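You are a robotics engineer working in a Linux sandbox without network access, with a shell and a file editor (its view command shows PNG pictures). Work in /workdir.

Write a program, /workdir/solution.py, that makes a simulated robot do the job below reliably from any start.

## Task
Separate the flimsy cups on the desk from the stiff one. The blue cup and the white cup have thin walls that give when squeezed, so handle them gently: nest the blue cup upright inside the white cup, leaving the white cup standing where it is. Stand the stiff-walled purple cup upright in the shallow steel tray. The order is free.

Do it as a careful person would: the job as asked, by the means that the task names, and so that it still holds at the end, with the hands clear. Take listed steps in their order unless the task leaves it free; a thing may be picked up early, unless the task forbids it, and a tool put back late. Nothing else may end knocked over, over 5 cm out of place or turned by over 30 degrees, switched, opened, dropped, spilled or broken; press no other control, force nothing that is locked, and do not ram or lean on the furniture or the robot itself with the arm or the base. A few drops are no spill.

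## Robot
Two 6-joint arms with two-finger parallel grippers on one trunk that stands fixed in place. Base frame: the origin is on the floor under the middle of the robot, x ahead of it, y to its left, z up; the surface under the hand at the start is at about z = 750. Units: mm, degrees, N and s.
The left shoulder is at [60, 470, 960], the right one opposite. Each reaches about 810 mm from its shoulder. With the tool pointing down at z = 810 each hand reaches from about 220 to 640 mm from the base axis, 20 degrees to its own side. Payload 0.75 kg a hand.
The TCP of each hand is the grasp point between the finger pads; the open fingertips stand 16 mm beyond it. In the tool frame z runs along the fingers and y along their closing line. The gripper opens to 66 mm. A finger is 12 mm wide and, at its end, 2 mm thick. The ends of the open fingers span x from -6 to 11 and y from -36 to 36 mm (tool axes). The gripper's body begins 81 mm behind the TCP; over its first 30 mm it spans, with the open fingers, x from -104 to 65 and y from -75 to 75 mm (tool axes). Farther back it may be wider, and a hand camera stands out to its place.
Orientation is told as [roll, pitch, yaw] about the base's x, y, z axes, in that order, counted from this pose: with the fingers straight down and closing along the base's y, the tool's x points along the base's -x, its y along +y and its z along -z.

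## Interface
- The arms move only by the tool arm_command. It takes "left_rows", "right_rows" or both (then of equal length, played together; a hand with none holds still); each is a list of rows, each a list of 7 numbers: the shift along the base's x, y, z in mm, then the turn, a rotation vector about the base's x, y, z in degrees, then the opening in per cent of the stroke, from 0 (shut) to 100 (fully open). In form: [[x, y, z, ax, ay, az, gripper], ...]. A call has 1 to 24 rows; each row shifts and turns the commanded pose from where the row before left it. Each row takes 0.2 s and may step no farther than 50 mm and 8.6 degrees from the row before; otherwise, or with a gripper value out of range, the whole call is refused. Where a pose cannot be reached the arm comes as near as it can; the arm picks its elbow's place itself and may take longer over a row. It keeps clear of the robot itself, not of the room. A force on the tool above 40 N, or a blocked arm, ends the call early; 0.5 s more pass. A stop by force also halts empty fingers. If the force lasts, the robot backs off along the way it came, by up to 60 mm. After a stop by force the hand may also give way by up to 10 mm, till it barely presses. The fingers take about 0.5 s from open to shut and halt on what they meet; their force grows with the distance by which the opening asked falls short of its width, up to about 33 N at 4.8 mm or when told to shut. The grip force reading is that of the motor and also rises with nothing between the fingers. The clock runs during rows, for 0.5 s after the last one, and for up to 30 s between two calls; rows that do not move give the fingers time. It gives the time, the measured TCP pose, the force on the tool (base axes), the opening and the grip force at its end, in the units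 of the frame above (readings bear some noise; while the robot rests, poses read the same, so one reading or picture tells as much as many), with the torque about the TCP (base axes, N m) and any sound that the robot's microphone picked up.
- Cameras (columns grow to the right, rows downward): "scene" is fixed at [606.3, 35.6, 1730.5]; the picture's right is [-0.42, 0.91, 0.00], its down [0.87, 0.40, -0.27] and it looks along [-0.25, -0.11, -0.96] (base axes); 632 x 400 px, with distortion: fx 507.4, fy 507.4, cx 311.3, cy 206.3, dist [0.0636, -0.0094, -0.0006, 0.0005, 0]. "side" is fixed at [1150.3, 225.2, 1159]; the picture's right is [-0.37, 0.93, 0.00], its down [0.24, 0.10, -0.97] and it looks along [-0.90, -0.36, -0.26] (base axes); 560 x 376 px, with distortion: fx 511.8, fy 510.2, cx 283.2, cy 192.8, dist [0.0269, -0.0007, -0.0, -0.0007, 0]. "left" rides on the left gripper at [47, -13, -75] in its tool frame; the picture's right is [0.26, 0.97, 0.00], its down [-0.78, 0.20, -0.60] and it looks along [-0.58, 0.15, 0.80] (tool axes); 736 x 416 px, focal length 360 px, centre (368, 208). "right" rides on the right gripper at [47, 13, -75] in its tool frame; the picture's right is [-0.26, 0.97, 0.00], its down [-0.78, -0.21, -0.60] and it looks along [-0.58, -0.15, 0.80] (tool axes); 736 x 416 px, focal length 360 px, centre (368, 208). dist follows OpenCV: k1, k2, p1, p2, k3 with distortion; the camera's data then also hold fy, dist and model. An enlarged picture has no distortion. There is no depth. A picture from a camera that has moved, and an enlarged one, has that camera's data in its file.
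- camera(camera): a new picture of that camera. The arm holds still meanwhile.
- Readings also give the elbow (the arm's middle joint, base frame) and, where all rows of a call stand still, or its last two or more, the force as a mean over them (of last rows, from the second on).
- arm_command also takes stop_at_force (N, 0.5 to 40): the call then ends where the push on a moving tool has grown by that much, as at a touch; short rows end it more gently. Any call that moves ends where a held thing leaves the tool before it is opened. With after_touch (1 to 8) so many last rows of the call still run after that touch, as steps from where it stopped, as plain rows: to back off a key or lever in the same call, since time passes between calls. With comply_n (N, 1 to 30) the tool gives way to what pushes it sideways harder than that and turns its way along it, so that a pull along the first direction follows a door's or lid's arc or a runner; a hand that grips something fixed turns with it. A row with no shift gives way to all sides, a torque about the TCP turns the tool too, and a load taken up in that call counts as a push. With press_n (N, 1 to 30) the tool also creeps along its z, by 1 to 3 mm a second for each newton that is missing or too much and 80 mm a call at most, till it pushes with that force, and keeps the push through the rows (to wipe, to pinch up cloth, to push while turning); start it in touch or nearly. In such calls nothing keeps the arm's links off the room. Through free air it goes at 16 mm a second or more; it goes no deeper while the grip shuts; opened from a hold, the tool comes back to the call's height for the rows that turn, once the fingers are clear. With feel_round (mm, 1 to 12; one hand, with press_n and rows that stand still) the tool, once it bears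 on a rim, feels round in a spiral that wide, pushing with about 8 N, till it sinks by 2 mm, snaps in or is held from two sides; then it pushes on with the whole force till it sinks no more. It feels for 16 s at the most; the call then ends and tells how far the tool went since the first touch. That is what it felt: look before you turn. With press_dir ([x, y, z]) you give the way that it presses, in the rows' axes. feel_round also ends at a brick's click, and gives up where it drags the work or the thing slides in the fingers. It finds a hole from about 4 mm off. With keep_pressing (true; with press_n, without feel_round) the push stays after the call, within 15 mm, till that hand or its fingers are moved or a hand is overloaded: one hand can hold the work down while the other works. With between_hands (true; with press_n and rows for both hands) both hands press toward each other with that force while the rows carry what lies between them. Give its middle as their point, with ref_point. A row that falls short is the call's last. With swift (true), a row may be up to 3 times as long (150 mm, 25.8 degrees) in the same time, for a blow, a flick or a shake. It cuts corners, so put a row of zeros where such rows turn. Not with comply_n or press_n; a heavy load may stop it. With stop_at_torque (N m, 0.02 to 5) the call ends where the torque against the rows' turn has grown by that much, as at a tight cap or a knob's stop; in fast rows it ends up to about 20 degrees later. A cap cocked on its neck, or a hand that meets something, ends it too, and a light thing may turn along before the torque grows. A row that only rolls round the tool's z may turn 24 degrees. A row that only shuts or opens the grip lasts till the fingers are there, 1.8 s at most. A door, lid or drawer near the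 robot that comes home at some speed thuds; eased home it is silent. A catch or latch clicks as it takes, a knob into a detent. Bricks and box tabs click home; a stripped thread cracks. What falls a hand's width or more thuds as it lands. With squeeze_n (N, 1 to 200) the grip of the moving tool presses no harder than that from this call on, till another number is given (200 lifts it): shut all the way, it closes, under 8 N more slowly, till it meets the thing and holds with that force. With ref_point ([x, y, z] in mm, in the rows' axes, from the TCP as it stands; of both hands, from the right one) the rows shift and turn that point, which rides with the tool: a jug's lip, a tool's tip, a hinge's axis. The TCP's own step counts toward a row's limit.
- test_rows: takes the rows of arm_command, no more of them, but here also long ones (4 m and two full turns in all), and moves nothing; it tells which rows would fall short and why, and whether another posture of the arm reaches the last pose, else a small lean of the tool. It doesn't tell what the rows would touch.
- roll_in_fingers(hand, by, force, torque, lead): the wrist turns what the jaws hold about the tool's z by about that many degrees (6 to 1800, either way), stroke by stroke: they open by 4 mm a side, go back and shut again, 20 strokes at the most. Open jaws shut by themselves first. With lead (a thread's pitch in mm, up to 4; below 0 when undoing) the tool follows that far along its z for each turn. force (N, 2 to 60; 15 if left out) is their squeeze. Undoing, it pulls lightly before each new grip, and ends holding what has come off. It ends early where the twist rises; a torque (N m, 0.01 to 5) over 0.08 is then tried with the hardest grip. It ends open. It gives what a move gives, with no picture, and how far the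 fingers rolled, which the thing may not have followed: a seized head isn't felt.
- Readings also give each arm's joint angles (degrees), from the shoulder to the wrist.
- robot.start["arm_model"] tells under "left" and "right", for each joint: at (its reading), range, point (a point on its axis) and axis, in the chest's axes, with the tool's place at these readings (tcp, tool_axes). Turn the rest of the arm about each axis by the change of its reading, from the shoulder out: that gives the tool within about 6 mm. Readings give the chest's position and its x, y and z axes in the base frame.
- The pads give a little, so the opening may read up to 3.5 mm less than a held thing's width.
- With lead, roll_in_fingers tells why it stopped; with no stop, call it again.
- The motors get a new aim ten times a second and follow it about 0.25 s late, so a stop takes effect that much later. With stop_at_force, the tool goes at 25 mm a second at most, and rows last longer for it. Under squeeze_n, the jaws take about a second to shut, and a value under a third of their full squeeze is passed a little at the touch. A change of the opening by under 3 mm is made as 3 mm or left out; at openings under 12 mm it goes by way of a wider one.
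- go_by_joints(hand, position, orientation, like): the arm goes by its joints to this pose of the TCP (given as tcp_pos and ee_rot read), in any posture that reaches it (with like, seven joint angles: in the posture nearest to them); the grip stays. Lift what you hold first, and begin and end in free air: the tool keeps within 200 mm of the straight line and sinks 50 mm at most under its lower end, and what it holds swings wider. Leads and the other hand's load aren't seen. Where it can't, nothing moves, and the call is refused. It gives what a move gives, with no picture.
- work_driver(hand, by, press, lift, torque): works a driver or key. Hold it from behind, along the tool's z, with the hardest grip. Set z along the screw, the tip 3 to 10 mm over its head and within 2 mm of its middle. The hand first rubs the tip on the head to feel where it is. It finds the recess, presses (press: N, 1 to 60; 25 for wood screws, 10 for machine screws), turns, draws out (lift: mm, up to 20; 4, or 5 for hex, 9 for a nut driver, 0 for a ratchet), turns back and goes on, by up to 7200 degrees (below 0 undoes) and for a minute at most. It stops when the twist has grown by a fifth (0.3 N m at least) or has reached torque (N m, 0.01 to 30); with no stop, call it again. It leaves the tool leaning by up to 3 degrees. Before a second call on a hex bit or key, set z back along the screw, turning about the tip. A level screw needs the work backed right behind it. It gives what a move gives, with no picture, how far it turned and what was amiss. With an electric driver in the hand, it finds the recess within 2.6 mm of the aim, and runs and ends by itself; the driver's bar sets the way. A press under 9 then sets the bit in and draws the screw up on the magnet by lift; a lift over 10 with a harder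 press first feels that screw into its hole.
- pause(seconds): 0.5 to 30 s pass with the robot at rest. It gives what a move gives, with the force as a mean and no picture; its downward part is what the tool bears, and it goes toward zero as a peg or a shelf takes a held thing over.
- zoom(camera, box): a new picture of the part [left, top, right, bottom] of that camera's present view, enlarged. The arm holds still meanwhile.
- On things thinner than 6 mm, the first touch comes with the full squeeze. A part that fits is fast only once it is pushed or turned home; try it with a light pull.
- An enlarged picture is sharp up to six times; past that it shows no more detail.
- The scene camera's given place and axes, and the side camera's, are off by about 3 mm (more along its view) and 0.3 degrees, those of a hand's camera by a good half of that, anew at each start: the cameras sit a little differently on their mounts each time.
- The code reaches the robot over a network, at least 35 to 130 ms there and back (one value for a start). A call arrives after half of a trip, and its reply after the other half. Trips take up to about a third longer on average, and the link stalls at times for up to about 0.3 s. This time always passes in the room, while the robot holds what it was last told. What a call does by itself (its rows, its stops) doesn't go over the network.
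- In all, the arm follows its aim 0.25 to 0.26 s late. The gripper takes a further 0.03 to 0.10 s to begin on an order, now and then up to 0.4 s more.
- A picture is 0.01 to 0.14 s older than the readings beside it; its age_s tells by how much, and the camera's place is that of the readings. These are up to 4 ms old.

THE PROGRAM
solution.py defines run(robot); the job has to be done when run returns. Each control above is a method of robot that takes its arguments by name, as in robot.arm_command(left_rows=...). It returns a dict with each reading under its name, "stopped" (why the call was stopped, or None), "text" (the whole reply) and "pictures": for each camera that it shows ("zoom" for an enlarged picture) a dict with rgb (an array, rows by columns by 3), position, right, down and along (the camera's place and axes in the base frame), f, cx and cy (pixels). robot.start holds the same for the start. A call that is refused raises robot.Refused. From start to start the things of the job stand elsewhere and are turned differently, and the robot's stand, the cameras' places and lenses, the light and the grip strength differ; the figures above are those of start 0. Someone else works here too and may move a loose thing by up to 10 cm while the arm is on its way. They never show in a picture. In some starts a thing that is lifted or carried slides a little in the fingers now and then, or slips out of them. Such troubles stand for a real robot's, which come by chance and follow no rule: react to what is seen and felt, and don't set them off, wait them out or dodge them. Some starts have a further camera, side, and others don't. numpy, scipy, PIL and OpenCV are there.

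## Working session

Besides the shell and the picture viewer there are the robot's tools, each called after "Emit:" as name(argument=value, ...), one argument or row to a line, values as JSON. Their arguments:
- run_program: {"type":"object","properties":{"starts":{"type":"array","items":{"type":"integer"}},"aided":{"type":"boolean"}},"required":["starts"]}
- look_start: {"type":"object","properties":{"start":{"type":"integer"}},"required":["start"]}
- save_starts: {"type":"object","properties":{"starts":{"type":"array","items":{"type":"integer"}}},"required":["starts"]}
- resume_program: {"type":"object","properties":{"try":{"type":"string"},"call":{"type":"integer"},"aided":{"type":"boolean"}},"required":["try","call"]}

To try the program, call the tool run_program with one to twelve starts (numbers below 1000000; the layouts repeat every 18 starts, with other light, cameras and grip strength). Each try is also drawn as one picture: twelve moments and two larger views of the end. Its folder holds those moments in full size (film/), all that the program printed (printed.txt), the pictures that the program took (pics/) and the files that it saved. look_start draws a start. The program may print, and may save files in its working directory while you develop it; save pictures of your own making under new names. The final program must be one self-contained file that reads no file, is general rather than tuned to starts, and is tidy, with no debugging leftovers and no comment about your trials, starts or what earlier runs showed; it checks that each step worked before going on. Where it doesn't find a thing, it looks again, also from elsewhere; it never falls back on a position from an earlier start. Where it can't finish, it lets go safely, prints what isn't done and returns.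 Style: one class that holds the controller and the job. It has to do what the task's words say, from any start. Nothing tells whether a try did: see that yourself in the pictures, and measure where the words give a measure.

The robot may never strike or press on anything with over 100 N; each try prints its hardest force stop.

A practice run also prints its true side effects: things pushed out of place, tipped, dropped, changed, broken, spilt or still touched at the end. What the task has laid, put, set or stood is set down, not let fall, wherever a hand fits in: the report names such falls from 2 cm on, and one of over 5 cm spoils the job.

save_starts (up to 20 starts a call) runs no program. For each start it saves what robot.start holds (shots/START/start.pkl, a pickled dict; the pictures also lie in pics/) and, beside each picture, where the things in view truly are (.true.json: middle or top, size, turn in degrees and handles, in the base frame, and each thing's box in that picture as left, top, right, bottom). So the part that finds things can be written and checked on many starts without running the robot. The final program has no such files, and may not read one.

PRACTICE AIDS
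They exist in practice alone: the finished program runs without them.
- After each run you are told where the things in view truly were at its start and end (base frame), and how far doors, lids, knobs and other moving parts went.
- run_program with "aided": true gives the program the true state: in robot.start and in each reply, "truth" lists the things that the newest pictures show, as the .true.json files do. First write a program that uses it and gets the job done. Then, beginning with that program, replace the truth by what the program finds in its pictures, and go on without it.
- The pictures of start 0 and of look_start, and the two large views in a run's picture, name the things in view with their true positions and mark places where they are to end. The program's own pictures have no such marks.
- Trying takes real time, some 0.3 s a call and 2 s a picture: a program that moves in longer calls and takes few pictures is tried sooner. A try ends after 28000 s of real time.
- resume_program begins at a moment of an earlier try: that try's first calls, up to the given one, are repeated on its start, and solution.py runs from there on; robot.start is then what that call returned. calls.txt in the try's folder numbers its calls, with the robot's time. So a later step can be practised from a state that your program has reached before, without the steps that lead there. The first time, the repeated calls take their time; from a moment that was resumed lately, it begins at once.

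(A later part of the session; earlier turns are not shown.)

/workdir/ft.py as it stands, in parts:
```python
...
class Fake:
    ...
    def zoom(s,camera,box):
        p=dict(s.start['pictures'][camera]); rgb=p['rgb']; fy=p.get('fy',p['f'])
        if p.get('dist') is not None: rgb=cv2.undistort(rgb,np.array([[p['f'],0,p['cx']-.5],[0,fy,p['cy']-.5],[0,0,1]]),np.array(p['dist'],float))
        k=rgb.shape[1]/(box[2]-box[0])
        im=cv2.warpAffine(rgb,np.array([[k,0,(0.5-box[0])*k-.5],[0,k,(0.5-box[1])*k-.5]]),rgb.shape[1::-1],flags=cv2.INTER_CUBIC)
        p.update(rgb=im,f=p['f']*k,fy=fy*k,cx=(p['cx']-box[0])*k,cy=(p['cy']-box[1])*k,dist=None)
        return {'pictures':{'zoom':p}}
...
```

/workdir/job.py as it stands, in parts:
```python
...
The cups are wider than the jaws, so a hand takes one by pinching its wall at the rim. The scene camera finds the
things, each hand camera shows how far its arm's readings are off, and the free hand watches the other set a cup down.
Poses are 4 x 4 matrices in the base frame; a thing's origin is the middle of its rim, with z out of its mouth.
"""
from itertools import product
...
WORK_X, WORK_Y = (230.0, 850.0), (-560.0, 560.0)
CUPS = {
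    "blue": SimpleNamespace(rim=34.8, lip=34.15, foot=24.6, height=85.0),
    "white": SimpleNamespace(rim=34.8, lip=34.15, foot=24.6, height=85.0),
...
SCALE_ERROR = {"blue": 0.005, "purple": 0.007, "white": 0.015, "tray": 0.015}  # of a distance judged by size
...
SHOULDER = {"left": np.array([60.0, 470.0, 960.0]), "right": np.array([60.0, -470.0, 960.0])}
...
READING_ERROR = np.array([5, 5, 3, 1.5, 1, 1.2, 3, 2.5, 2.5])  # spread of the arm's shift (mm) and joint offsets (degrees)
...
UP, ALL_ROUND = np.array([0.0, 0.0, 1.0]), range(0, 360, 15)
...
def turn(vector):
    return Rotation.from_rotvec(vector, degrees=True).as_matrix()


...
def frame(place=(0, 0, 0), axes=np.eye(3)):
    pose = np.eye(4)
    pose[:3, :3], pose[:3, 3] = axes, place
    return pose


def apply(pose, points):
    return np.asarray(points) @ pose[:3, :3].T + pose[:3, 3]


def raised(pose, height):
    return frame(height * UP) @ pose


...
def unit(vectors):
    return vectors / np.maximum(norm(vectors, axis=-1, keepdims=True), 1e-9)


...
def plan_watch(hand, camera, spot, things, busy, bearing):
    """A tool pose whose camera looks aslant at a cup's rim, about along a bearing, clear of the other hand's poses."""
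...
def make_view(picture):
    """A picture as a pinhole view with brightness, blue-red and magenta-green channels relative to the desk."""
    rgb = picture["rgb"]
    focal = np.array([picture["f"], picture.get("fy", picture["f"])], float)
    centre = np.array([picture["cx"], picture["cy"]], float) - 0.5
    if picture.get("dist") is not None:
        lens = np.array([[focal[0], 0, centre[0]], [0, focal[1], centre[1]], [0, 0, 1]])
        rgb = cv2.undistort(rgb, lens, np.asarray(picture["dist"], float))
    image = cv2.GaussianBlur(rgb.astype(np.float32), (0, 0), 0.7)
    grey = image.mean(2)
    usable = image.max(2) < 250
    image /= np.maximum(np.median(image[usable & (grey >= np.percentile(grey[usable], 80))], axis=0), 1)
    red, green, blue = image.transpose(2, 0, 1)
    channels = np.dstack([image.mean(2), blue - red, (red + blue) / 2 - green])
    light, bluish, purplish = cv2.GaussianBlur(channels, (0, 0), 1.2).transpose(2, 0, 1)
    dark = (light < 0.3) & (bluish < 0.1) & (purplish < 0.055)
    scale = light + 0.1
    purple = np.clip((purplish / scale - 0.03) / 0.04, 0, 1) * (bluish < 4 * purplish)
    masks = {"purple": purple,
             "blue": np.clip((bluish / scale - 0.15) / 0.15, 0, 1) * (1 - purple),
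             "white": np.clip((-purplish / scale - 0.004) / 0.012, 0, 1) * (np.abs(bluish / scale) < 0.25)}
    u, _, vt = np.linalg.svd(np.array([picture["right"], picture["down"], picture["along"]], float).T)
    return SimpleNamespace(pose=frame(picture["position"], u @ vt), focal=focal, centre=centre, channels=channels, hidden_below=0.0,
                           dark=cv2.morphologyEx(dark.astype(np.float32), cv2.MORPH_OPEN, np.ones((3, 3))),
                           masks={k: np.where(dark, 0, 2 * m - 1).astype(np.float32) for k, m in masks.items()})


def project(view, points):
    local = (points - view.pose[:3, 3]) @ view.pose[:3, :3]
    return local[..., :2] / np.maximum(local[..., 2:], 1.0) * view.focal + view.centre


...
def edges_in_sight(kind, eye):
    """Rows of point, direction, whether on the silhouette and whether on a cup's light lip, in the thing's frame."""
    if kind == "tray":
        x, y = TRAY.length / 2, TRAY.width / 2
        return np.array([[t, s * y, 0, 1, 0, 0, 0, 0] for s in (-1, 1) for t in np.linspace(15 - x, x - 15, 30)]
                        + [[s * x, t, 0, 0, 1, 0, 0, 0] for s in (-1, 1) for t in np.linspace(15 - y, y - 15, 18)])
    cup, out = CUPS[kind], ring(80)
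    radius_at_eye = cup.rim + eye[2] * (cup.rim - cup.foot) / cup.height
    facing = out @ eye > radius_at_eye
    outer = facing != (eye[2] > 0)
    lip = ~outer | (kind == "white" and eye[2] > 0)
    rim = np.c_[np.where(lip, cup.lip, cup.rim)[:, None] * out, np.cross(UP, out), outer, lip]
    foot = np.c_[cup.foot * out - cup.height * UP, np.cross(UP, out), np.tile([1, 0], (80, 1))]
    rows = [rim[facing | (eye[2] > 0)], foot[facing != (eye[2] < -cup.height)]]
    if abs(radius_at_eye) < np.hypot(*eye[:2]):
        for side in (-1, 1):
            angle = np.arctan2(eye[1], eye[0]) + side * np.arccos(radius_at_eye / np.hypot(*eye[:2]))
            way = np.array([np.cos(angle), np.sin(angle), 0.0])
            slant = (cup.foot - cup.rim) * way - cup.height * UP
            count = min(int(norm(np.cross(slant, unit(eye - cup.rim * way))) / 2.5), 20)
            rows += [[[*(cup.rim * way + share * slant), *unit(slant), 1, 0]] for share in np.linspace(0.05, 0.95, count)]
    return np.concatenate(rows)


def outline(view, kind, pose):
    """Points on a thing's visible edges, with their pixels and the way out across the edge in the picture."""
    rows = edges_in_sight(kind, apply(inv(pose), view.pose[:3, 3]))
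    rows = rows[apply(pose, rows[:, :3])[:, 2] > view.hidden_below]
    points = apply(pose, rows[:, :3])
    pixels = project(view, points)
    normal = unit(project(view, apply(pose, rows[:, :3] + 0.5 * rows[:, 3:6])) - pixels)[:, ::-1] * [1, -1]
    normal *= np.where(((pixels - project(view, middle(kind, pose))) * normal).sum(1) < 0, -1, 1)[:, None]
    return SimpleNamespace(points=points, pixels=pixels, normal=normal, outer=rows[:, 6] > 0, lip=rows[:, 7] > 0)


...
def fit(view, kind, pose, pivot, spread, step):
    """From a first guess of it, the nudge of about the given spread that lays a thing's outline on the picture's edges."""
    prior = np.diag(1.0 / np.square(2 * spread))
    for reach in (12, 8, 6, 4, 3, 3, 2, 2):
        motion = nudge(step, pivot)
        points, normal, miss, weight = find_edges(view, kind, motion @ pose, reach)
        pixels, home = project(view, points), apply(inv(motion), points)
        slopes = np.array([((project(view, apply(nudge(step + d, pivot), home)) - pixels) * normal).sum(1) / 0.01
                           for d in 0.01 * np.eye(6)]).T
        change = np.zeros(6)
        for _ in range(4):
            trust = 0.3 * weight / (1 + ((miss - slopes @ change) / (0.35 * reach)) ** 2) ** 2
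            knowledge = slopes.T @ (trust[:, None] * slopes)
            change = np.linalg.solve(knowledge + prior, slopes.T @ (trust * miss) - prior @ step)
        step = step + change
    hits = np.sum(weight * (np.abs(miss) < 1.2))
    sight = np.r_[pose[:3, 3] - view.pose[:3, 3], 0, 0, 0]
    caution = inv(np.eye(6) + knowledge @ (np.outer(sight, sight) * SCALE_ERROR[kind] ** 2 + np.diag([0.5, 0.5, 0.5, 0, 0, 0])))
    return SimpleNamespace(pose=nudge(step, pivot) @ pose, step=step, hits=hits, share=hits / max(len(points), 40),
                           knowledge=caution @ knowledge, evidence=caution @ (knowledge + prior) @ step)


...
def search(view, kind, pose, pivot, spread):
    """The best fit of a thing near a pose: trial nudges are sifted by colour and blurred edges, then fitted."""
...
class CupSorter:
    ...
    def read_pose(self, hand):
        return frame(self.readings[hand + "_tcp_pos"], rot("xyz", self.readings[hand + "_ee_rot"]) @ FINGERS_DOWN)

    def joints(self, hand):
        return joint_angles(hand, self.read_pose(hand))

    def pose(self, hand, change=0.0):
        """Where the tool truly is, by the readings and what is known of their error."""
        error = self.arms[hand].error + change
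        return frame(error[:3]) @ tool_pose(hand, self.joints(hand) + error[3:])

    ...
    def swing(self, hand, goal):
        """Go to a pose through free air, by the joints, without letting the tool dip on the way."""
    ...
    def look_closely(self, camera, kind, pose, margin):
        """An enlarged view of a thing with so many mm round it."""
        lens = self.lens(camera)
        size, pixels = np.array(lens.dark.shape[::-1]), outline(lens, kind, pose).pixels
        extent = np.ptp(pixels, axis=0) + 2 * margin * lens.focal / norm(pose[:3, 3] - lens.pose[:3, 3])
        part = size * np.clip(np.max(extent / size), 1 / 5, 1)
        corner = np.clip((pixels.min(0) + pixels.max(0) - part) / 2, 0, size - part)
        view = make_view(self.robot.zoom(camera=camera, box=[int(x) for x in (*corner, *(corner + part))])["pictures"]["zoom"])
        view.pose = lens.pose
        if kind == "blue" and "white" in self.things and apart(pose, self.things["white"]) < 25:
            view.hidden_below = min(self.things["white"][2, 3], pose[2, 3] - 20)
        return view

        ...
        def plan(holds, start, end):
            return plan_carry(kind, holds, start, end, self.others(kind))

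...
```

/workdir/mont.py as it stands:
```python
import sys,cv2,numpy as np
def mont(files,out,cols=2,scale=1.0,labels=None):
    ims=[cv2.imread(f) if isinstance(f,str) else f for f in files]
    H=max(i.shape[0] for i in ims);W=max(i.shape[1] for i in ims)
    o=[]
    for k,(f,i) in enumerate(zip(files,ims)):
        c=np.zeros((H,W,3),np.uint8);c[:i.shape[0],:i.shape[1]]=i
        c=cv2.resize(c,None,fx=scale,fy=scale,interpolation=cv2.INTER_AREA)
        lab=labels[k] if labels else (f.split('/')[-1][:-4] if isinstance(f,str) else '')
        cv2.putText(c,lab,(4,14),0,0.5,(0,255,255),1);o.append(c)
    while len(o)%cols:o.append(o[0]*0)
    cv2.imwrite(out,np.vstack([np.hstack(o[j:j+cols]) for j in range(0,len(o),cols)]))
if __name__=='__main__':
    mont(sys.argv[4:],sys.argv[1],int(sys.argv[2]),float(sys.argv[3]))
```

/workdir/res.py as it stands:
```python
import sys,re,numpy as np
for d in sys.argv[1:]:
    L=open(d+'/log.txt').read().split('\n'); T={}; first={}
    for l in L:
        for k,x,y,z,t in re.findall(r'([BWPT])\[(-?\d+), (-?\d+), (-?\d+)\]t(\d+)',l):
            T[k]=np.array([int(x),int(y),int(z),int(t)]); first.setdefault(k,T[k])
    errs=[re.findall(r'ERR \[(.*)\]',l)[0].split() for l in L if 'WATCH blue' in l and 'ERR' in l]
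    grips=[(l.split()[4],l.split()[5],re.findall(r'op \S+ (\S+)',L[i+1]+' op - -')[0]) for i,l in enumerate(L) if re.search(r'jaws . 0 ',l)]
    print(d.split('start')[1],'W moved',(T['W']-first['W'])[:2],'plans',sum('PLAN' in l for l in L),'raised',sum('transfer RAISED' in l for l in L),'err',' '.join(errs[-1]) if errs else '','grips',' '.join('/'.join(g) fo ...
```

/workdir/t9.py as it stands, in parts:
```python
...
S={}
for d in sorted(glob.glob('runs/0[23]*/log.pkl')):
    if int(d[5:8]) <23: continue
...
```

```bash
cd /workdir && python mont.py m1.png 2 1.0 runs/038_start402/f01_tray.jpg runs/038_start402/f09_tray.jpg; cat > t10.py <<'E'
import re,glob,numpy as np
E=[]
for d in sorted(glob.glob('runs/0[23]*/log.txt')):
    if int(d[5:8])<23: continue
    s=open(d).read()
    try:
        T={k:np.array(eval(re.search(k+r'(\[\d+, -?\d+, \d+\])t',s)[1]))[:2] for k in 'BWPT'}
        F={k:[np.array(eval(x))[:2] for x in re.findall(r'find scene %s True \(array\((\[.*?\])'%n,s)] for k,n in zip('BWPT',('blue','white','purple','tray'))}
        off=np.mean([F[k][0]-T[k] for k in 'BWP'],0)
        E.append((np.linalg.norm(F['T'][0]-T['T']-off).round(1),d[5:-8]))
    except Exception as e: pass
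print(len(E),[f'{a} {b}' for a,b in sorted(E)[::-1][:10]])
E
python t10.py
```

```text
34 ['573.9 023_start310', '78.7 037_start407', '9.0 033_start402', '8.9 038_start402', '7.3 031_start209', '2.2 023_start308', '2.1 033_start400', '1.9 032_start205', '1.9 031_start205', '1.7 023_start304']
```

View /workdir/m1.png

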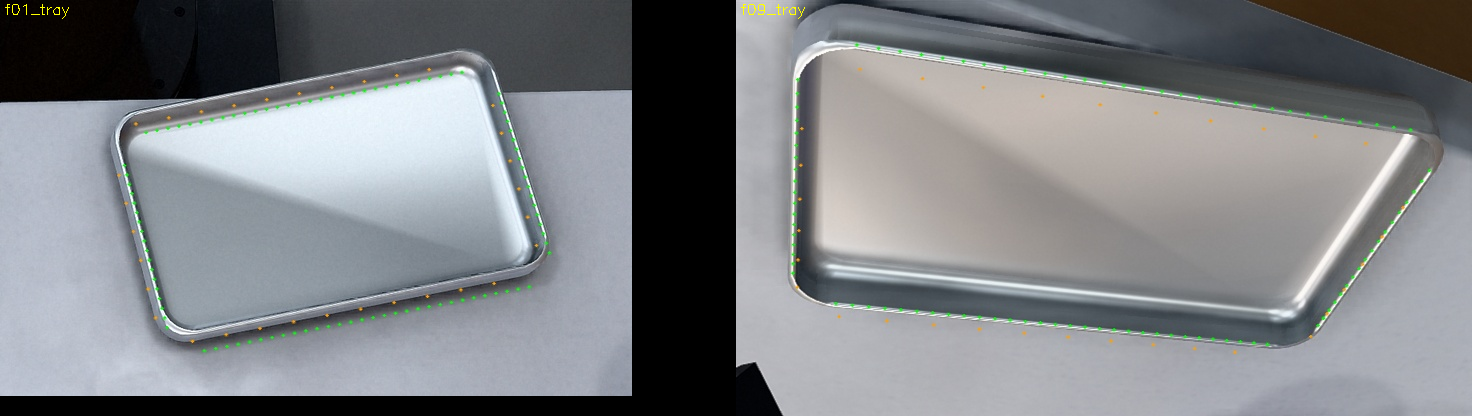

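```bash
cd /workdir && cat > t11.py <<'E'
import pickle,cv2,sys,time,glob
from job import *
import job
np.set_printoptions(precision=1,suppress=True,linewidth=200)
ft=job.fit
def fit2(*a):
    f=ft(*a); print('   ',a[-1][:3],'->',f.step[:3],round(f.hits),round(f.share,2)); return f
job.fit=fit2
for a in sys.argv[1:]:
    d,i=a.split(':'); r=pickle.load(open('runs/'+d.replace('_','_start')+'/log.pkl','rb'))[int(i)]; k=r['kind']
    pic=dict(r['pic']); pic['rgb']=cv2.imdecode(pic['rgb'],1); v=make_view(pic); v.pose=r['vpose']
    g=search(v,k,r['pose'],r['pivot'],r['spread']); print(a,k,g.step)
E
python t11.py 038_402:1 031_209:1
```

```text
    [0. 0. 0.] -> [ -5.8   5.8 -18.1] 81 0.85
    [ 3.2  6.  -2.2] -> [5.5 4.6 4.6] 74 0.77
    [ 3.   6.2 -2.7] -> [5.5 4.6 4.6] 73 0.76
    [ 3.   6.3 -2.4] -> [5.5 4.6 4.6] 73 0.76
    [ 2.9  6.1 -2.1] -> [5.5 4.6 4.5] 74 0.77
038_402:1 tray [ 5.5  4.6  4.5  0.  -0.   0.3]
    [0. 0. 0.] -> [-1.5  3.5  1.1] 78 0.81
    [-3.   1.6  3. ] -> [-4.2  5.8 -5.8] 86 0.9
    [-1.9  3.   3.9] -> [-2.7  3.8  0.5] 79 0.83
    [-2.6  3.8  1.4] -> [-2.7  3.8  0.6] 80 0.84
    [-1.6  2.8  3.8] -> [-2.7  3.8  0.5] 80 0.84
031_209:1 tray [-4.2  5.8 -5.8 -0.   0.   2.3]
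```

```bash
cd /workdir && python res.py runs/023* runs/033* 2>&1 | sed 's/W moved.*grips//' | tr '\n' ';'
```

```text
300  2.4/6.6/7.2 3.6/6.2/6.4;301  2.3/7.2/7.5;302  4.4/7.1/7.4;303  7.1/7.2/5.3;304  4.8/5.2/5.8;305  5.0/3.2/7.0;306  4.0/6.6/6.8;307  3.8/6.8/7.0;308  4.1/7.3/7.8;309  2.9/7.1/6.7;310  ;55555  6.0/6.9/7.1;400  7.6/21.8/22.0;401  5.1/4.8/- 6.2/7.2/7.0;402  5.2/4.3/- 6.3/7.0/6.4;403  2.3/6.8/6.6 5.7/6.2/4.0;404  1.9/20.5/20.4 6.1/7.1/- 5.4/6.7/6.6 6.1/7.2/6.5;405  3.6/6.6/7.0;# notes
```

```bash
cd /workdir && python - <<'E'
s=open('job.py').read()
def rep(a,b):
    global s
    assert s.count(a)==1,a
    s=s.replace(a,b)
rep('''things, each hand camera shows how far its arm's readings are off, and the free hand watches the other set a cup down.
''','''things, each hand camera shows how far its arm's readings are off, and the free hand watches the other set a cup down.
After each move, and after any step that fails, the desk is surveyed anew; a cup that has fallen is stood up again.
''')
rep('''    grey = image.mean(2)
    usable = image.max(2) < 250
''','''    grey, peak = image.mean(2), image.max(2)
    usable = peak <= max(250, np.percentile(peak, 1))
''')
rep("rows = rows[apply(pose, rows[:, :3])[:, 2] > view.hidden_below]","rows = rows[apply(pose, rows[:, :3])[:, 2] > min(view.hidden_below, pose[2, 3] - 20)]")
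rep('''view.hidden_below = min(self.things["white"][2, 3], pose[2, 3] - 20)''','''view.hidden_below = self.things["white"][2, 3]''')
open('job.py','w').write(s)
E
awk 'length>120{print NR": "$0}' job.py
```

```text
46: READING_ERROR = np.array([5, 5, 3, 1.5, 1, 1.2, 3, 2.5, 2.5])  # spread of the arm's shift (mm) and joint offsets (degrees)
178:         looks = [raised(grip @ frame([0.3 * gap, 20 * side, -0.95 * gap]), 0.7 * max(slant - 30, 0)) for gap in (100, 60)]
286:     return SimpleNamespace(pose=frame(picture["position"], u @ vt), focal=focal, centre=centre, channels=channels, hidden_below=0.0,
321:             rows += [[[*(cup.rim * way + share * slant), *unit(slant), 1, 0]] for share in np.linspace(0.05, 0.95, count)]
367:     """From a first guess of it, the nudge of about the given spread that lays a thing's outline on the picture's edges."""
383:     caution = inv(np.eye(6) + knowledge @ (np.outer(sight, sight) * SCALE_ERROR[kind] ** 2 + np.diag([0.5, 0.5, 0.5, 0, 0, 0])))
407:             pixels = project(view, (probes - pivot) @ turn(steps[:, 3:]).transpose(0, 2, 1) + pivot + steps[:, None, :3])
500:         self.arms = {hand: SimpleNamespace(aim=self.joints(hand), sag=np.zeros(6), opening=100.0, plan=None, error=np.zeros(9),
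502:                                            camera=inv(self.read_pose(hand)) @ self.cameras[hand].pose) for hand in SHOULDER}
608:         view = make_view(self.robot.zoom(camera=camera, box=[int(x) for x in (*corner, *(corner + part))])["pictures"]["zoom"])
676:         """Find all things anew: from above, then with the arms out of the way elsewhere, then with each hand's camera."""
893:         Where no one hold reaches both ends, the cup is stood on the desk between; a lying one may be turned before that."""
921:             self.swing(watcher, plan_watch(watcher, self.arms[watcher].camera, plan.end[:3, 3], self.things, busy, bearing))
```

```bash
cd /workdir && python - <<'E'
s=open('job.py').read()
def rep(a,b):
    global s
    assert s.count(a)==1,a
    s=s.replace(a,b)
rep("  # spread of the arm's shift (mm) and joint offsets (degrees)","  # spread of the arm's shift (mm) and joints (degrees)")
rep('''        looks = [raised(grip @ frame([0.3 * gap, 20 * side, -0.95 * gap]), 0.7 * max(slant - 30, 0)) for gap in (100, 60)]
        ready = raised(grip, 32)
''','''        rise, ready = 0.7 * max(slant - 30, 0), raised(grip, 32)
        looks = [raised(grip @ frame([0.3 * gap, 20 * side, -0.95 * gap]), rise) for gap in (100, 60)]
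''')
rep('''    return SimpleNamespace(pose=frame(picture["position"], u @ vt), focal=focal, centre=centre, channels=channels, hidden_below=0.0,
                           dark=cv2.morphologyEx(dark.astype(np.float32), cv2.MORPH_OPEN, np.ones((3, 3))),
                           masks={k: np.where(dark, 0, 2 * m - 1).astype(np.float32) for k, m in masks.items()})
''','''    return SimpleNamespace(pose=frame(picture["position"], u @ vt), focal=focal, centre=centre, channels=channels,
                           dark=cv2.morphologyEx(dark.astype(np.float32), cv2.MORPH_OPEN, np.ones((3, 3))),
                           masks={k: np.where(dark, 0, 2 * m - 1).astype(np.float32) for k, m in masks.items()},
                           hidden_below=0.0)
''')
rep('''            slant = (cup.foot - cup.rim) * way - cup.height * UP
            count = min(int(norm(np.cross(slant, unit(eye - cup.rim * way))) / 2.5), 20)
            rows += [[[*(cup.rim * way + share * slant), *unit(slant), 1, 0]] for share in np.linspace(0.05, 0.95, count)]
''','''            start, slant = cup.rim * way, (cup.foot - cup.rim) * way - cup.height * UP
            count = min(int(norm(np.cross(slant, unit(eye - start))) / 2.5), 20)
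            rows += [[[*(start + share * slant), *unit(slant), 1, 0]] for share in np.linspace(0.05, 0.95, count)]
''')
rep("From a first guess of it, the nudge of about the given spread that lays a thing's outline on the picture's edges.","From a first guess, the nudge of about the given spread that lays a thing's outline on the picture's edges.")
rep('''    sight = np.r_[pose[:3, 3] - view.pose[:3, 3], 0, 0, 0]
    caution = inv(np.eye(6) + knowledge @ (np.outer(sight, sight) * SCALE_ERROR[kind] ** 2 + np.diag([0.5, 0.5, 0.5, 0, 0, 0])))
''','''    range_error = SCALE_ERROR[kind] * np.r_[pose[:3, 3] - view.pose[:3, 3], 0, 0, 0]
    caution = inv(np.eye(6) + knowledge @ (np.outer(range_error, range_error) + np.diag([0.5, 0.5, 0.5, 0, 0, 0])))
''')
rep('''            pixels = project(view, (probes - pivot) @ turn(steps[:, 3:]).transpose(0, 2, 1) + pivot + steps[:, None, :3])
''','''            pixels = project(view, (probes - pivot) @ turn(-steps[:, 3:]) + pivot + steps[:, None, :3])
''')
rep('''        self.arms = {hand: SimpleNamespace(aim=self.joints(hand), sag=np.zeros(6), opening=100.0, plan=None, error=np.zeros(9),
                                           doubt=np.diag(READING_ERROR ** 2),
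                                           camera=inv(self.read_pose(hand)) @ self.cameras[hand].pose) for hand in SHOULDER}
''','''        self.arms = {hand: SimpleNamespace(aim=self.joints(hand), sag=np.zeros(6), opening=100.0, plan=None,
                                           error=np.zeros(9), doubt=np.diag(READING_ERROR ** 2),
                                           camera=inv(self.read_pose(hand)) @ self.cameras[hand].pose)
                     for hand in SHOULDER}
''')
rep('''        view = make_view(self.robot.zoom(camera=camera, box=[int(x) for x in (*corner, *(corner + part))])["pictures"]["zoom"])
''','''        box = [int(x) for x in (*corner, *(corner + part))]
        view = make_view(self.robot.zoom(camera=camera, box=box)["pictures"]["zoom"])
''')
rep("Find all things anew: from above, then with the arms out of the way elsewhere, then with each hand's camera.","Find all things anew: from above, then with the arms parked elsewhere, then with each hand's camera.")
rep("Where no one hold reaches both ends, the cup is stood on the desk between; a lying one may be turned before that.","Where no one hold reaches both ends, the cup is stood on the desk between; a fallen one may be turned first.")
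rep('''            self.swing(watcher, plan_watch(watcher, self.arms[watcher].camera, plan.end[:3, 3], self.things, busy, bearing))
''','''            post = plan_watch(watcher, self.arms[watcher].camera, plan.end[:3, 3], self.things, busy, bearing)
            self.swing(watcher, post)
''')
rep('''CUPS = {
''','''CUPS = {  # radii of the rim's outer edge, of the light line on it and of the foot
''')
open('job.py','w').write(s)
E
awk 'length>120{print NR": "$0}' job.py; python -c "import job" && cp job.py solution.py && cp job.py job_v5.py
```

```text
(no output)
```

Emit:
run_program(
  starts=[1001],
)

```text
start 1001: the program ran to its end; ended at 122 s after 114 calls; force stops 0; side effects: none; picture: runs/039_start1001/film.png
truly, at the start (base frame, mm): rinse cup middle [684.0, -175.0, 793.0], turned -109.0 degrees; rinse cup middle [431.0, -122.0, 793.0], turned 157.0 degrees; mixer cup middle [606.0, 145.0, 788.0], turned -47.0 degrees; instrument tray top [380.0, 82.0, 753.0], turned -90.0 degrees; instrument tray middle [380.0, 82.0, 759.0], turned -90.0 degrees
truly, at the end (base frame, mm): rinse cup middle [431.0, -123.0, 826.0], turned -61.0 degrees; rinse cup middle [431.0, -124.0, 793.0], turned 157.0 degrees; mixer cup middle [381.0, 82.0, 792.0], turned -84.0 degrees; instrument tray top [380.0, 82.0, 753.0], turned -90.0 degrees
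truly, parts that move: desk phone zero key slides from 0 (shut) to 2 (open) mm: -0 at the start, -0 to -0 on the way, -0 at the end; desk phone nine key slides from 0 (shut) to 2 (open) mm: -0 at the start, -0 to -0 on the way, -0 at the end
```

Emit:
run_program(
  starts=[1002,1003,1004,1005,1006,1007,1008,1009,1010,1011,1012,1013],
)

```text
start 1002: the program ran to its end; ended at 171 s after 142 calls; force stops 0; side effects: none; picture: runs/040_start1002/film.png
truly, at the start (base frame, mm): rinse cup middle [628.0, -115.0, 793.0], turned 119.0 degrees; rinse cup middle [671.0, 122.0, 793.0], turned -122.0 degrees; mixer cup middle [621.0, 321.0, 788.0], turned -64.0 degrees; instrument tray top [433.0, 270.0, 753.0], turned -105.0 degrees; safety glasses middle [491.0, -703.0, 770.0], turned 107.0 degrees; instrument tray middle [433.0, 270.0, 759.0], turned -105.0 degrees; treatment plan sheet middle [597.0, -443.0, 750.0], its own corners [[461.0, -564.0, 750.0], [666.0, -611.0, 751.0], [732.0, -321.0, 751.0], [527.0, -275.0, 750.0]], 100% lying open
truly, at the end (base frame, mm): rinse cup middle [670.0, 121.0, 826.0], turned 131.0 degrees; rinse cup middle [671.0, 121.0, 793.0], turned -123.0 degrees; mixer cup middle [434.0, 269.0, 792.0], turned -74.0 degrees; instrument tray top [433.0, 270.0, 753.0], turned -105.0 degrees; instrument tray middle [433.0, 270.0, 759.0], turned -105.0 degrees
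truly, parts that move: desk phone zero key slides from 0 (shut) to 2 (open) mm: -0 at the start, -0 to -0 on the way, -0 at the end; desk phone nine key slides from 0 (shut) to 2 (open) mm: -0 at the start, -0 to -0 on the way, -0 at the end; cove light switch turns from -9 (shut) to 9 (open) degrees: 9 at the start, 9 to 9 on the way, 9 at the end; wall spot switch turns from -9 (shut) to 9 (open) degrees: 9 at the start, 9 to 9 on the way, 9 at the end; shelf light switch turns from -9 (shut) to 9 (open) degrees: 9 at the start, 9 to 9 on the way, 9 at the end

start 1003: the program ran to its end; ended at 106 s after 101 calls; force stops 0; side effects: none; picture: runs/040_start1003/film.png
truly, at the start (base frame, mm): rinse cup middle [500.0, -169.0, 793.0], turned -109.0 degrees; rinse cup middle [616.0, -199.0, 793.0], turned 80.0 degrees; mixer cup middle [645.0, 230.0, 788.0], turned -127.0 degrees; instrument tray top [452.0, 71.0, 753.0], turned 109.0 degrees; instrument tray middle [452.0, 71.0, 759.0], turned 109.0 degrees
truly, at the end (base frame, mm): rinse cup middle [617.0, -201.0, 826.0], turned -140.0 degrees; rinse cup middle [617.0, -200.0, 793.0], turned 80.0 degrees; mixer cup middle [453.0, 70.0, 792.0], turned -171.0 degrees; instrument tray top [452.0, 71.0, 753.0], turned 109.0 degrees
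truly, parts that move: desk phone zero key slides from 0 (shut) to 2 (open) mm: -0 at the start, -0 to -0 on the way, -0 at the end; desk phone nine key slides from 0 (shut) to 2 (open) mm: -0 at the start, -0 to -0 on the way, -0 at the end; cove light switch turns from -9 (shut) to 9 (open) degrees: 9 at the start, 9 to 9 on the way, 9 at the end; wall spot switch turns from -9 (shut) to 9 (open) degrees: 9 at the start, 9 to 9 on the way, 9 at the end

start 1004: the program ran to its end; ended at 116 s after 107 calls; force stops 0; side effects: none; picture: runs/040_start1004/film.png
truly, at the start (base frame, mm): rinse cup middle [628.0, -171.0, 793.0], turned -115.0 degrees; rinse cup middle [521.0, -154.0, 793.0], turned -114.0 degrees; mixer cup middle [411.0, 229.0, 788.0], turned -114.0 degrees; instrument tray top [383.0, -8.0, 753.0], turned -88.0 degrees; instrument tray middle [383.0, -8.0, 759.0], turned -88.0 degrees
truly, at the end (base frame, mm): rinse cup middle [522.0, -154.0, 825.0], turned -78.0 degrees; rinse cup middle [522.0, -154.0, 793.0], turned -113.0 degrees; mixer cup middle [382.0, -8.0, 792.0], turned -150.0 degrees; instrument tray top [383.0, -8.0, 753.0], turned -88.0 degrees
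truly, parts that move: desk phone zero key slides from 0 (shut) to 2 (open) mm: -0 at the start, -0 to -0 on the way, -0 at the end; desk phone nine key slides from 0 (shut) to 2 (open) mm: -0 at the start, -0 to -0 on the way, -0 at the end; cove light switch turns from -9 (shut) to 9 (open) degrees: 9 at the start, 9 to 9 on the way, 9 at the end

start 1005: the program ran to its end; ended at 123 s after 111 calls; force stops 0; side effects: none; picture: runs/040_start1005/film.png
truly, at the start (base frame, mm): rinse cup middle [616.0, -133.0, 793.0], turned -177.0 degrees; rinse cup middle [608.0, -29.0, 793.0], turned -64.0 degrees; mixer cup middle [598.0, 145.0, 788.0], turned -90.0 degrees; instrument tray top [422.0, 87.0, 753.0], turned -142.0 degrees; instrument tray middle [422.0, 87.0, 759.0], turned -142.0 degrees; safety glasses middle [493.0, -688.0, 770.0], turned 111.0 degrees
truly, at the end (base frame, mm): rinse cup middle [608.0, -30.0, 826.0], turned 150.0 degrees; rinse cup middle [608.0, -30.0, 793.0], turned -67.0 degrees; mixer cup middle [422.0, 87.0, 792.0], turned -105.0 degrees; instrument tray top [422.0, 87.0, 753.0], turned -142.0 degrees
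truly, parts that move: desk phone zero key slides from 0 (shut) to 2 (open) mm: -0 at the start, -0 to -0 on the way, -0 at the end; desk phone nine key slides from 0 (shut) to 2 (open) mm: -0 at the start, -0 to -0 on the way, -0 at the end

start 1006: the program ran to its end; ended at 123 s after 110 calls; force stops 0; side effects: none; picture: runs/040_start1006/film.png
truly, at the start (base frame, mm): rinse cup middle [435.0, -236.0, 793.0], turned 135.0 degrees; rinse cup middle [651.0, -112.0, 793.0], turned 48.0 degrees; mixer cup middle [574.0, 147.0, 788.0], turned 25.0 degrees; instrument tray top [380.0, -66.0, 753.0], turned 88.0 degrees; instrument tray middle [380.0, -66.0, 759.0], turned 88.0 degrees
truly, at the end (base frame, mm): rinse cup middle [652.0, -112.0, 826.0], turned 59.0 degrees; rinse cup middle [652.0, -112.0, 793.0], turned 48.0 degrees; mixer cup middle [379.0, -67.0, 792.0], turned 8.0 degrees; instrument tray top [380.0, -66.0, 753.0], turned 88.0 degrees
truly, parts that move: desk phone zero key slides from 0 (shut) to 2 (open) mm: -0 at the start, -0 to -0 on the way, -0 at the end; desk phone nine key slides from 0 (shut) to 2 (open) mm: -0 at the start, -0 to -0 on the way, -0 at the end; cove light switch turns from -9 (shut) to 9 (open) degrees: 9 at the start, 9 to 9 on the way, 9 at the end

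start 1007: the program ran to its end; ended at 145 s after 143 calls; force stops 0; side effects: none; picture: runs/040_start1007/film.png
truly, at the start (base frame, mm): rinse cup middle [497.0, -181.0, 793.0], turned 129.0 degrees; rinse cup middle [657.0, -216.0, 793.0], turned 82.0 degrees; mixer cup middle [629.0, 135.0, 788.0], turned -155.0 degrees; instrument tray top [386.0, 93.0, 753.0], turned -157.0 degrees; instrument tray middle [386.0, 93.0, 759.0], turned -157.0 degrees
truly, at the end (base frame, mm): rinse cup middle [656.0, -214.0, 826.0], turned 75.0 degrees; rinse cup middle [656.0, -214.0, 793.0], turned 82.0 degrees; mixer cup middle [384.0, 95.0, 792.0], turned 171.0 degrees; instrument tray top [386.0, 93.0, 753.0], turned -157.0 degrees; sweet jar middle [643.0, 567.0, 936.0], turned -93.0 degrees
truly, parts that move: desk phone zero key slides from 0 (shut) to 2 (open) mm: -0 at the start, -0 to -0 on the way, -0 at the end; desk phone nine key slides from 0 (shut) to 2 (open) mm: -0 at the start, -0 to -0 on the way, -0 at the end; cove light switch turns from -9 (shut) to 9 (open) degrees: 9 at the start, 9 to 9 on the way, 9 at the end; wall spot switch turns from -9 (shut) to 9 (open) degrees: 9 at the start, 9 to 9 on the way, 9 at the end; shelf light switch turns from -9 (shut) to 9 (open) degrees: 9 at the start, 9 to 9 on the way, 9 at the end

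start 1008: the program ran to its end; ended at 123 s after 107 calls; force stops 0; side effects: none; picture: runs/040_start1008/film.png
truly, at the start (base frame, mm): rinse cup middle [615.0, -190.0, 793.0], turned -94.0 degrees; rinse cup middle [660.0, -66.0, 793.0], turned -11.0 degrees; mixer cup middle [506.0, 150.0, 788.0], turned -122.0 degrees; instrument tray top [377.0, -67.0, 753.0], turned 92.0 degrees; instrument tray middle [377.0, -67.0, 759.0], turned 92.0 degrees; safety glasses middle [428.0, -711.0, 770.0], turned 107.0 degrees
truly, at the end (base frame, mm): rinse cup middle [661.0, -64.0, 826.0], turned -14.0 degrees; rinse cup middle [661.0, -64.0, 793.0], turned -12.0 degrees; mixer cup middle [382.0, -66.0, 792.0], turned -104.0 degrees; instrument tray top [377.0, -67.0, 753.0], turned 92.0 degrees; treatment plan sheet middle [533.0, -451.0, 750.0], its own corners [[398.0, -573.0, 750.0], [603.0, -618.0, 751.0], [667.0, -329.0, 751.0], [462.0, -283.0, 750.0]], 100% lying open
truly, parts that move: desk phone zero key slides from 0 (shut) to 2 (open) mm: -0 at the start, -0 to -0 on the way, -0 at the end; desk phone nine key slides from 0 (shut) to 2 (open) mm: -0 at the start, -0 to -0 on the way, -0 at the end

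start 1009: the program ran to its end; ended at 116 s after 107 calls; force stops 0; side effects: none; picture: runs/040_start1009/film.png
truly, at the start (base frame, mm): rinse cup middle [487.0, -184.0, 793.0], turned -101.0 degrees; rinse cup middle [503.0, -33.0, 793.0], turned 30.0 degrees; mixer cup middle [549.0, 83.0, 788.0], turned -4.0 degrees; instrument tray top [358.0, 65.0, 753.0], turned 95.0 degrees; instrument tray middle [358.0, 65.0, 759.0], turned 95.0 degrees
truly, at the end (base frame, mm): rinse cup middle [504.0, -33.0, 826.0], turned -95.0 degrees; rinse cup middle [504.0, -33.0, 793.0], turned 24.0 degrees; mixer cup middle [355.0, 64.0, 792.0], turned -46.0 degrees; instrument tray top [358.0, 65.0, 753.0], turned 95.0 degrees; sweet jar middle [622.0, 588.0, 936.0], turned -91.0 degrees
truly, parts that move: desk phone zero key slides from 0 (shut) to 2 (open) mm: -0 at the start, -0 to -0 on the way, -0 at the end; desk phone nine key slides from 0 (shut) to 2 (open) mm: -0 at the start, -0 to -0 on the way, -0 at the end; cove light switch turns from -9 (shut) to 9 (open) degrees: 9 at the start, 9 to 9 on the way, 9 at the end

start 1010: the program ran to its end; ended at 108 s after 100 calls; force stops 0; side effects: none; picture: runs/040_start1010/film.png
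truly, at the start (base frame, mm): rinse cup middle [477.0, -280.0, 793.0], turned -115.0 degrees; rinse cup middle [566.0, -113.0, 793.0], turned 23.0 degrees; mixer cup middle [552.0, 179.0, 788.0], turned 161.0 degrees; instrument tray top [382.0, 38.0, 753.0], turned -88.0 degrees; instrument tray middle [382.0, 38.0, 759.0], turned -88.0 degrees
truly, at the end (base frame, mm): rinse cup middle [567.0, -113.0, 826.0], turned -111.0 degrees; rinse cup middle [567.0, -113.0, 793.0], turned 23.0 degrees; mixer cup middle [380.0, 36.0, 792.0], turned 134.0 degrees; instrument tray top [382.0, 38.0, 753.0], turned -88.0 degrees
truly, parts that move: desk phone zero key slides from 0 (shut) to 2 (open) mm: -0 at the start, -0 to -0 on the way, -0 at the end; desk phone nine key slides from 0 (shut) to 2 (open) mm: -0 at the start, -0 to -0 on the way, -0 at the end; wall spot switch turns from -9 (shut) to 9 (open) degrees: 9 at the start, 9 to 9 on the way, 9 at the end

start 1011: the program ran to its end; ended at 120 s after 115 calls; force stops 0; side effects: none; picture: runs/040_start1011/film.png
truly, at the start (base frame, mm): rinse cup middle [446.0, -144.0, 793.0], turned 85.0 degrees; rinse cup middle [580.0, -59.0, 793.0], turned 80.0 degrees; mixer cup middle [559.0, 100.0, 788.0], turned -107.0 degrees; instrument tray top [357.0, 59.0, 753.0], turned 81.0 degrees; instrument tray middle [357.0, 59.0, 759.0], turned 81.0 degrees; pen middle [707.0, 222.0, 755.0], turned -20.0 degrees; treatment plan sheet middle [590.0, -351.0, 750.0], its own corners [[473.0, -490.0, 750.0], [682.0, -508.0, 751.0], [706.0, -212.0, 751.0], [497.0, -194.0, 750.0]], 100% lying open; desk phone zero key middle [646.0, 449.0, 781.0], slid to -0.0 (shut 0.0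, open 2.0)
truly, at the end (base frame, mm): rinse cup middle [580.0, -60.0, 825.0], turned 50.0 degrees; rinse cup middle [580.0, -60.0, 793.0], turned 80.0 degrees; mixer cup middle [356.0, 58.0, 792.0], turned -152.0 degrees; instrument tray top [357.0, 59.0, 753.0], turned 81.0 degrees
truly, parts that move: desk phone zero key slides from 0 (shut) to 2 (open) mm: -0 at the start, -0 to -0 on the way, -0 at the end; desk phone nine key slides from 0 (shut) to 2 (open) mm: -0 at the start, -0 to -0 on the way, -0 at the end

start 1012: the program ran to its end; ended at 148 s after 146 calls; force stops 0; side effects: none; picture: runs/040_start1012/film.png
truly, at the start (base frame, mm): rinse cup middle [469.0, -115.0, 793.0], turned 21.0 degrees; rinse cup middle [631.0, 109.0, 793.0], turned 11.0 degrees; mixer cup middle [526.0, 254.0, 788.0], turned 159.0 degrees; instrument tray top [427.0, 76.0, 753.0], turned -84.0 degrees; instrument tray middle [427.0, 76.0, 759.0], turned -84.0 degrees; desk phone zero key middle [702.0, 366.0, 781.0], slid to -0.0 (shut 0.0, open 2.0); desk phone nine key middle [728.0, 355.0, 786.0], slid to -0.0 (shut 0.0, open 2.0); handset middle [705.0, 459.0, 808.0], turned -66.0 degrees; pen middle [750.0, 245.0, 755.0], turned -21.0 degrees; desk phone middle [730.0, 416.0, 785.0], turned -66.0 degrees; sweet jar middle [614.0, 654.0, 936.0], turned -86.0 degrees
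truly, at the end (base frame, mm): rinse cup middle [630.0, 110.0, 826.0], turned 37.0 degrees; rinse cup middle [630.0, 110.0, 793.0], turned 12.0 degrees; mixer cup middle [428.0, 75.0, 792.0], turned 135.0 degrees; instrument tray top [427.0, 76.0, 753.0], turned -84.0 degrees
truly, parts that move: desk phone zero key slides from 0 (shut) to 2 (open) mm: -0 at the start, -0 to -0 on the way, -0 at the end; desk phone nine key slides from 0 (shut) to 2 (open) mm: -0 at the start, -0 to -0 on the way, -0 at the end; wall spot switch turns from -9 (shut) to 9 (open) degrees: 9 at the start, 9 to 9 on the way, 9 at the end

start 1013: the program ran to its end; ended at 116 s after 109 calls; force stops 0; side effects: none; picture: runs/040_start1013/film.png
truly, at the start (base frame, mm): rinse cup middle [609.0, -150.0, 793.0], turned 35.0 degrees; rinse cup middle [716.0, -148.0, 793.0], turned -15.0 degrees; mixer cup middle [655.0, 247.0, 788.0], turned 6.0 degrees; instrument tray top [572.0, 7.0, 753.0], turned -21.0 degrees; safety glasses middle [535.0, -705.0, 770.0], turned 115.0 degrees; instrument tray middle [572.0, 7.0, 759.0], turned -21.0 degrees
truly, at the end (base frame, mm): rinse cup middle [716.0, -148.0, 826.0], turned -25.0 degrees; rinse cup middle [716.0, -148.0, 793.0], turned -16.0 degrees; mixer cup middle [572.0, 11.0, 792.0], turned 42.0 degrees; instrument tray top [572.0, 7.0, 753.0], turned -21.0 degrees
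truly, parts that move: desk phone zero key slides from 0 (shut) to 2 (open) mm: -0 at the start, -0 to -0 on the way, -0 at the end; desk phone nine key slides from 0 (shut) to 2 (open) mm: -0 at the start, -0 to -0 on the way, -0 at the end; cove light switch turns from -9 (shut) to 9 (open) degrees: 9 at the start, 9 to 9 on the way, 9 at the end; wall spot switch turns from -9 (shut) to 9 (open) degrees: 9 at the start, 9 to 9 on the way, 9 at the end
```

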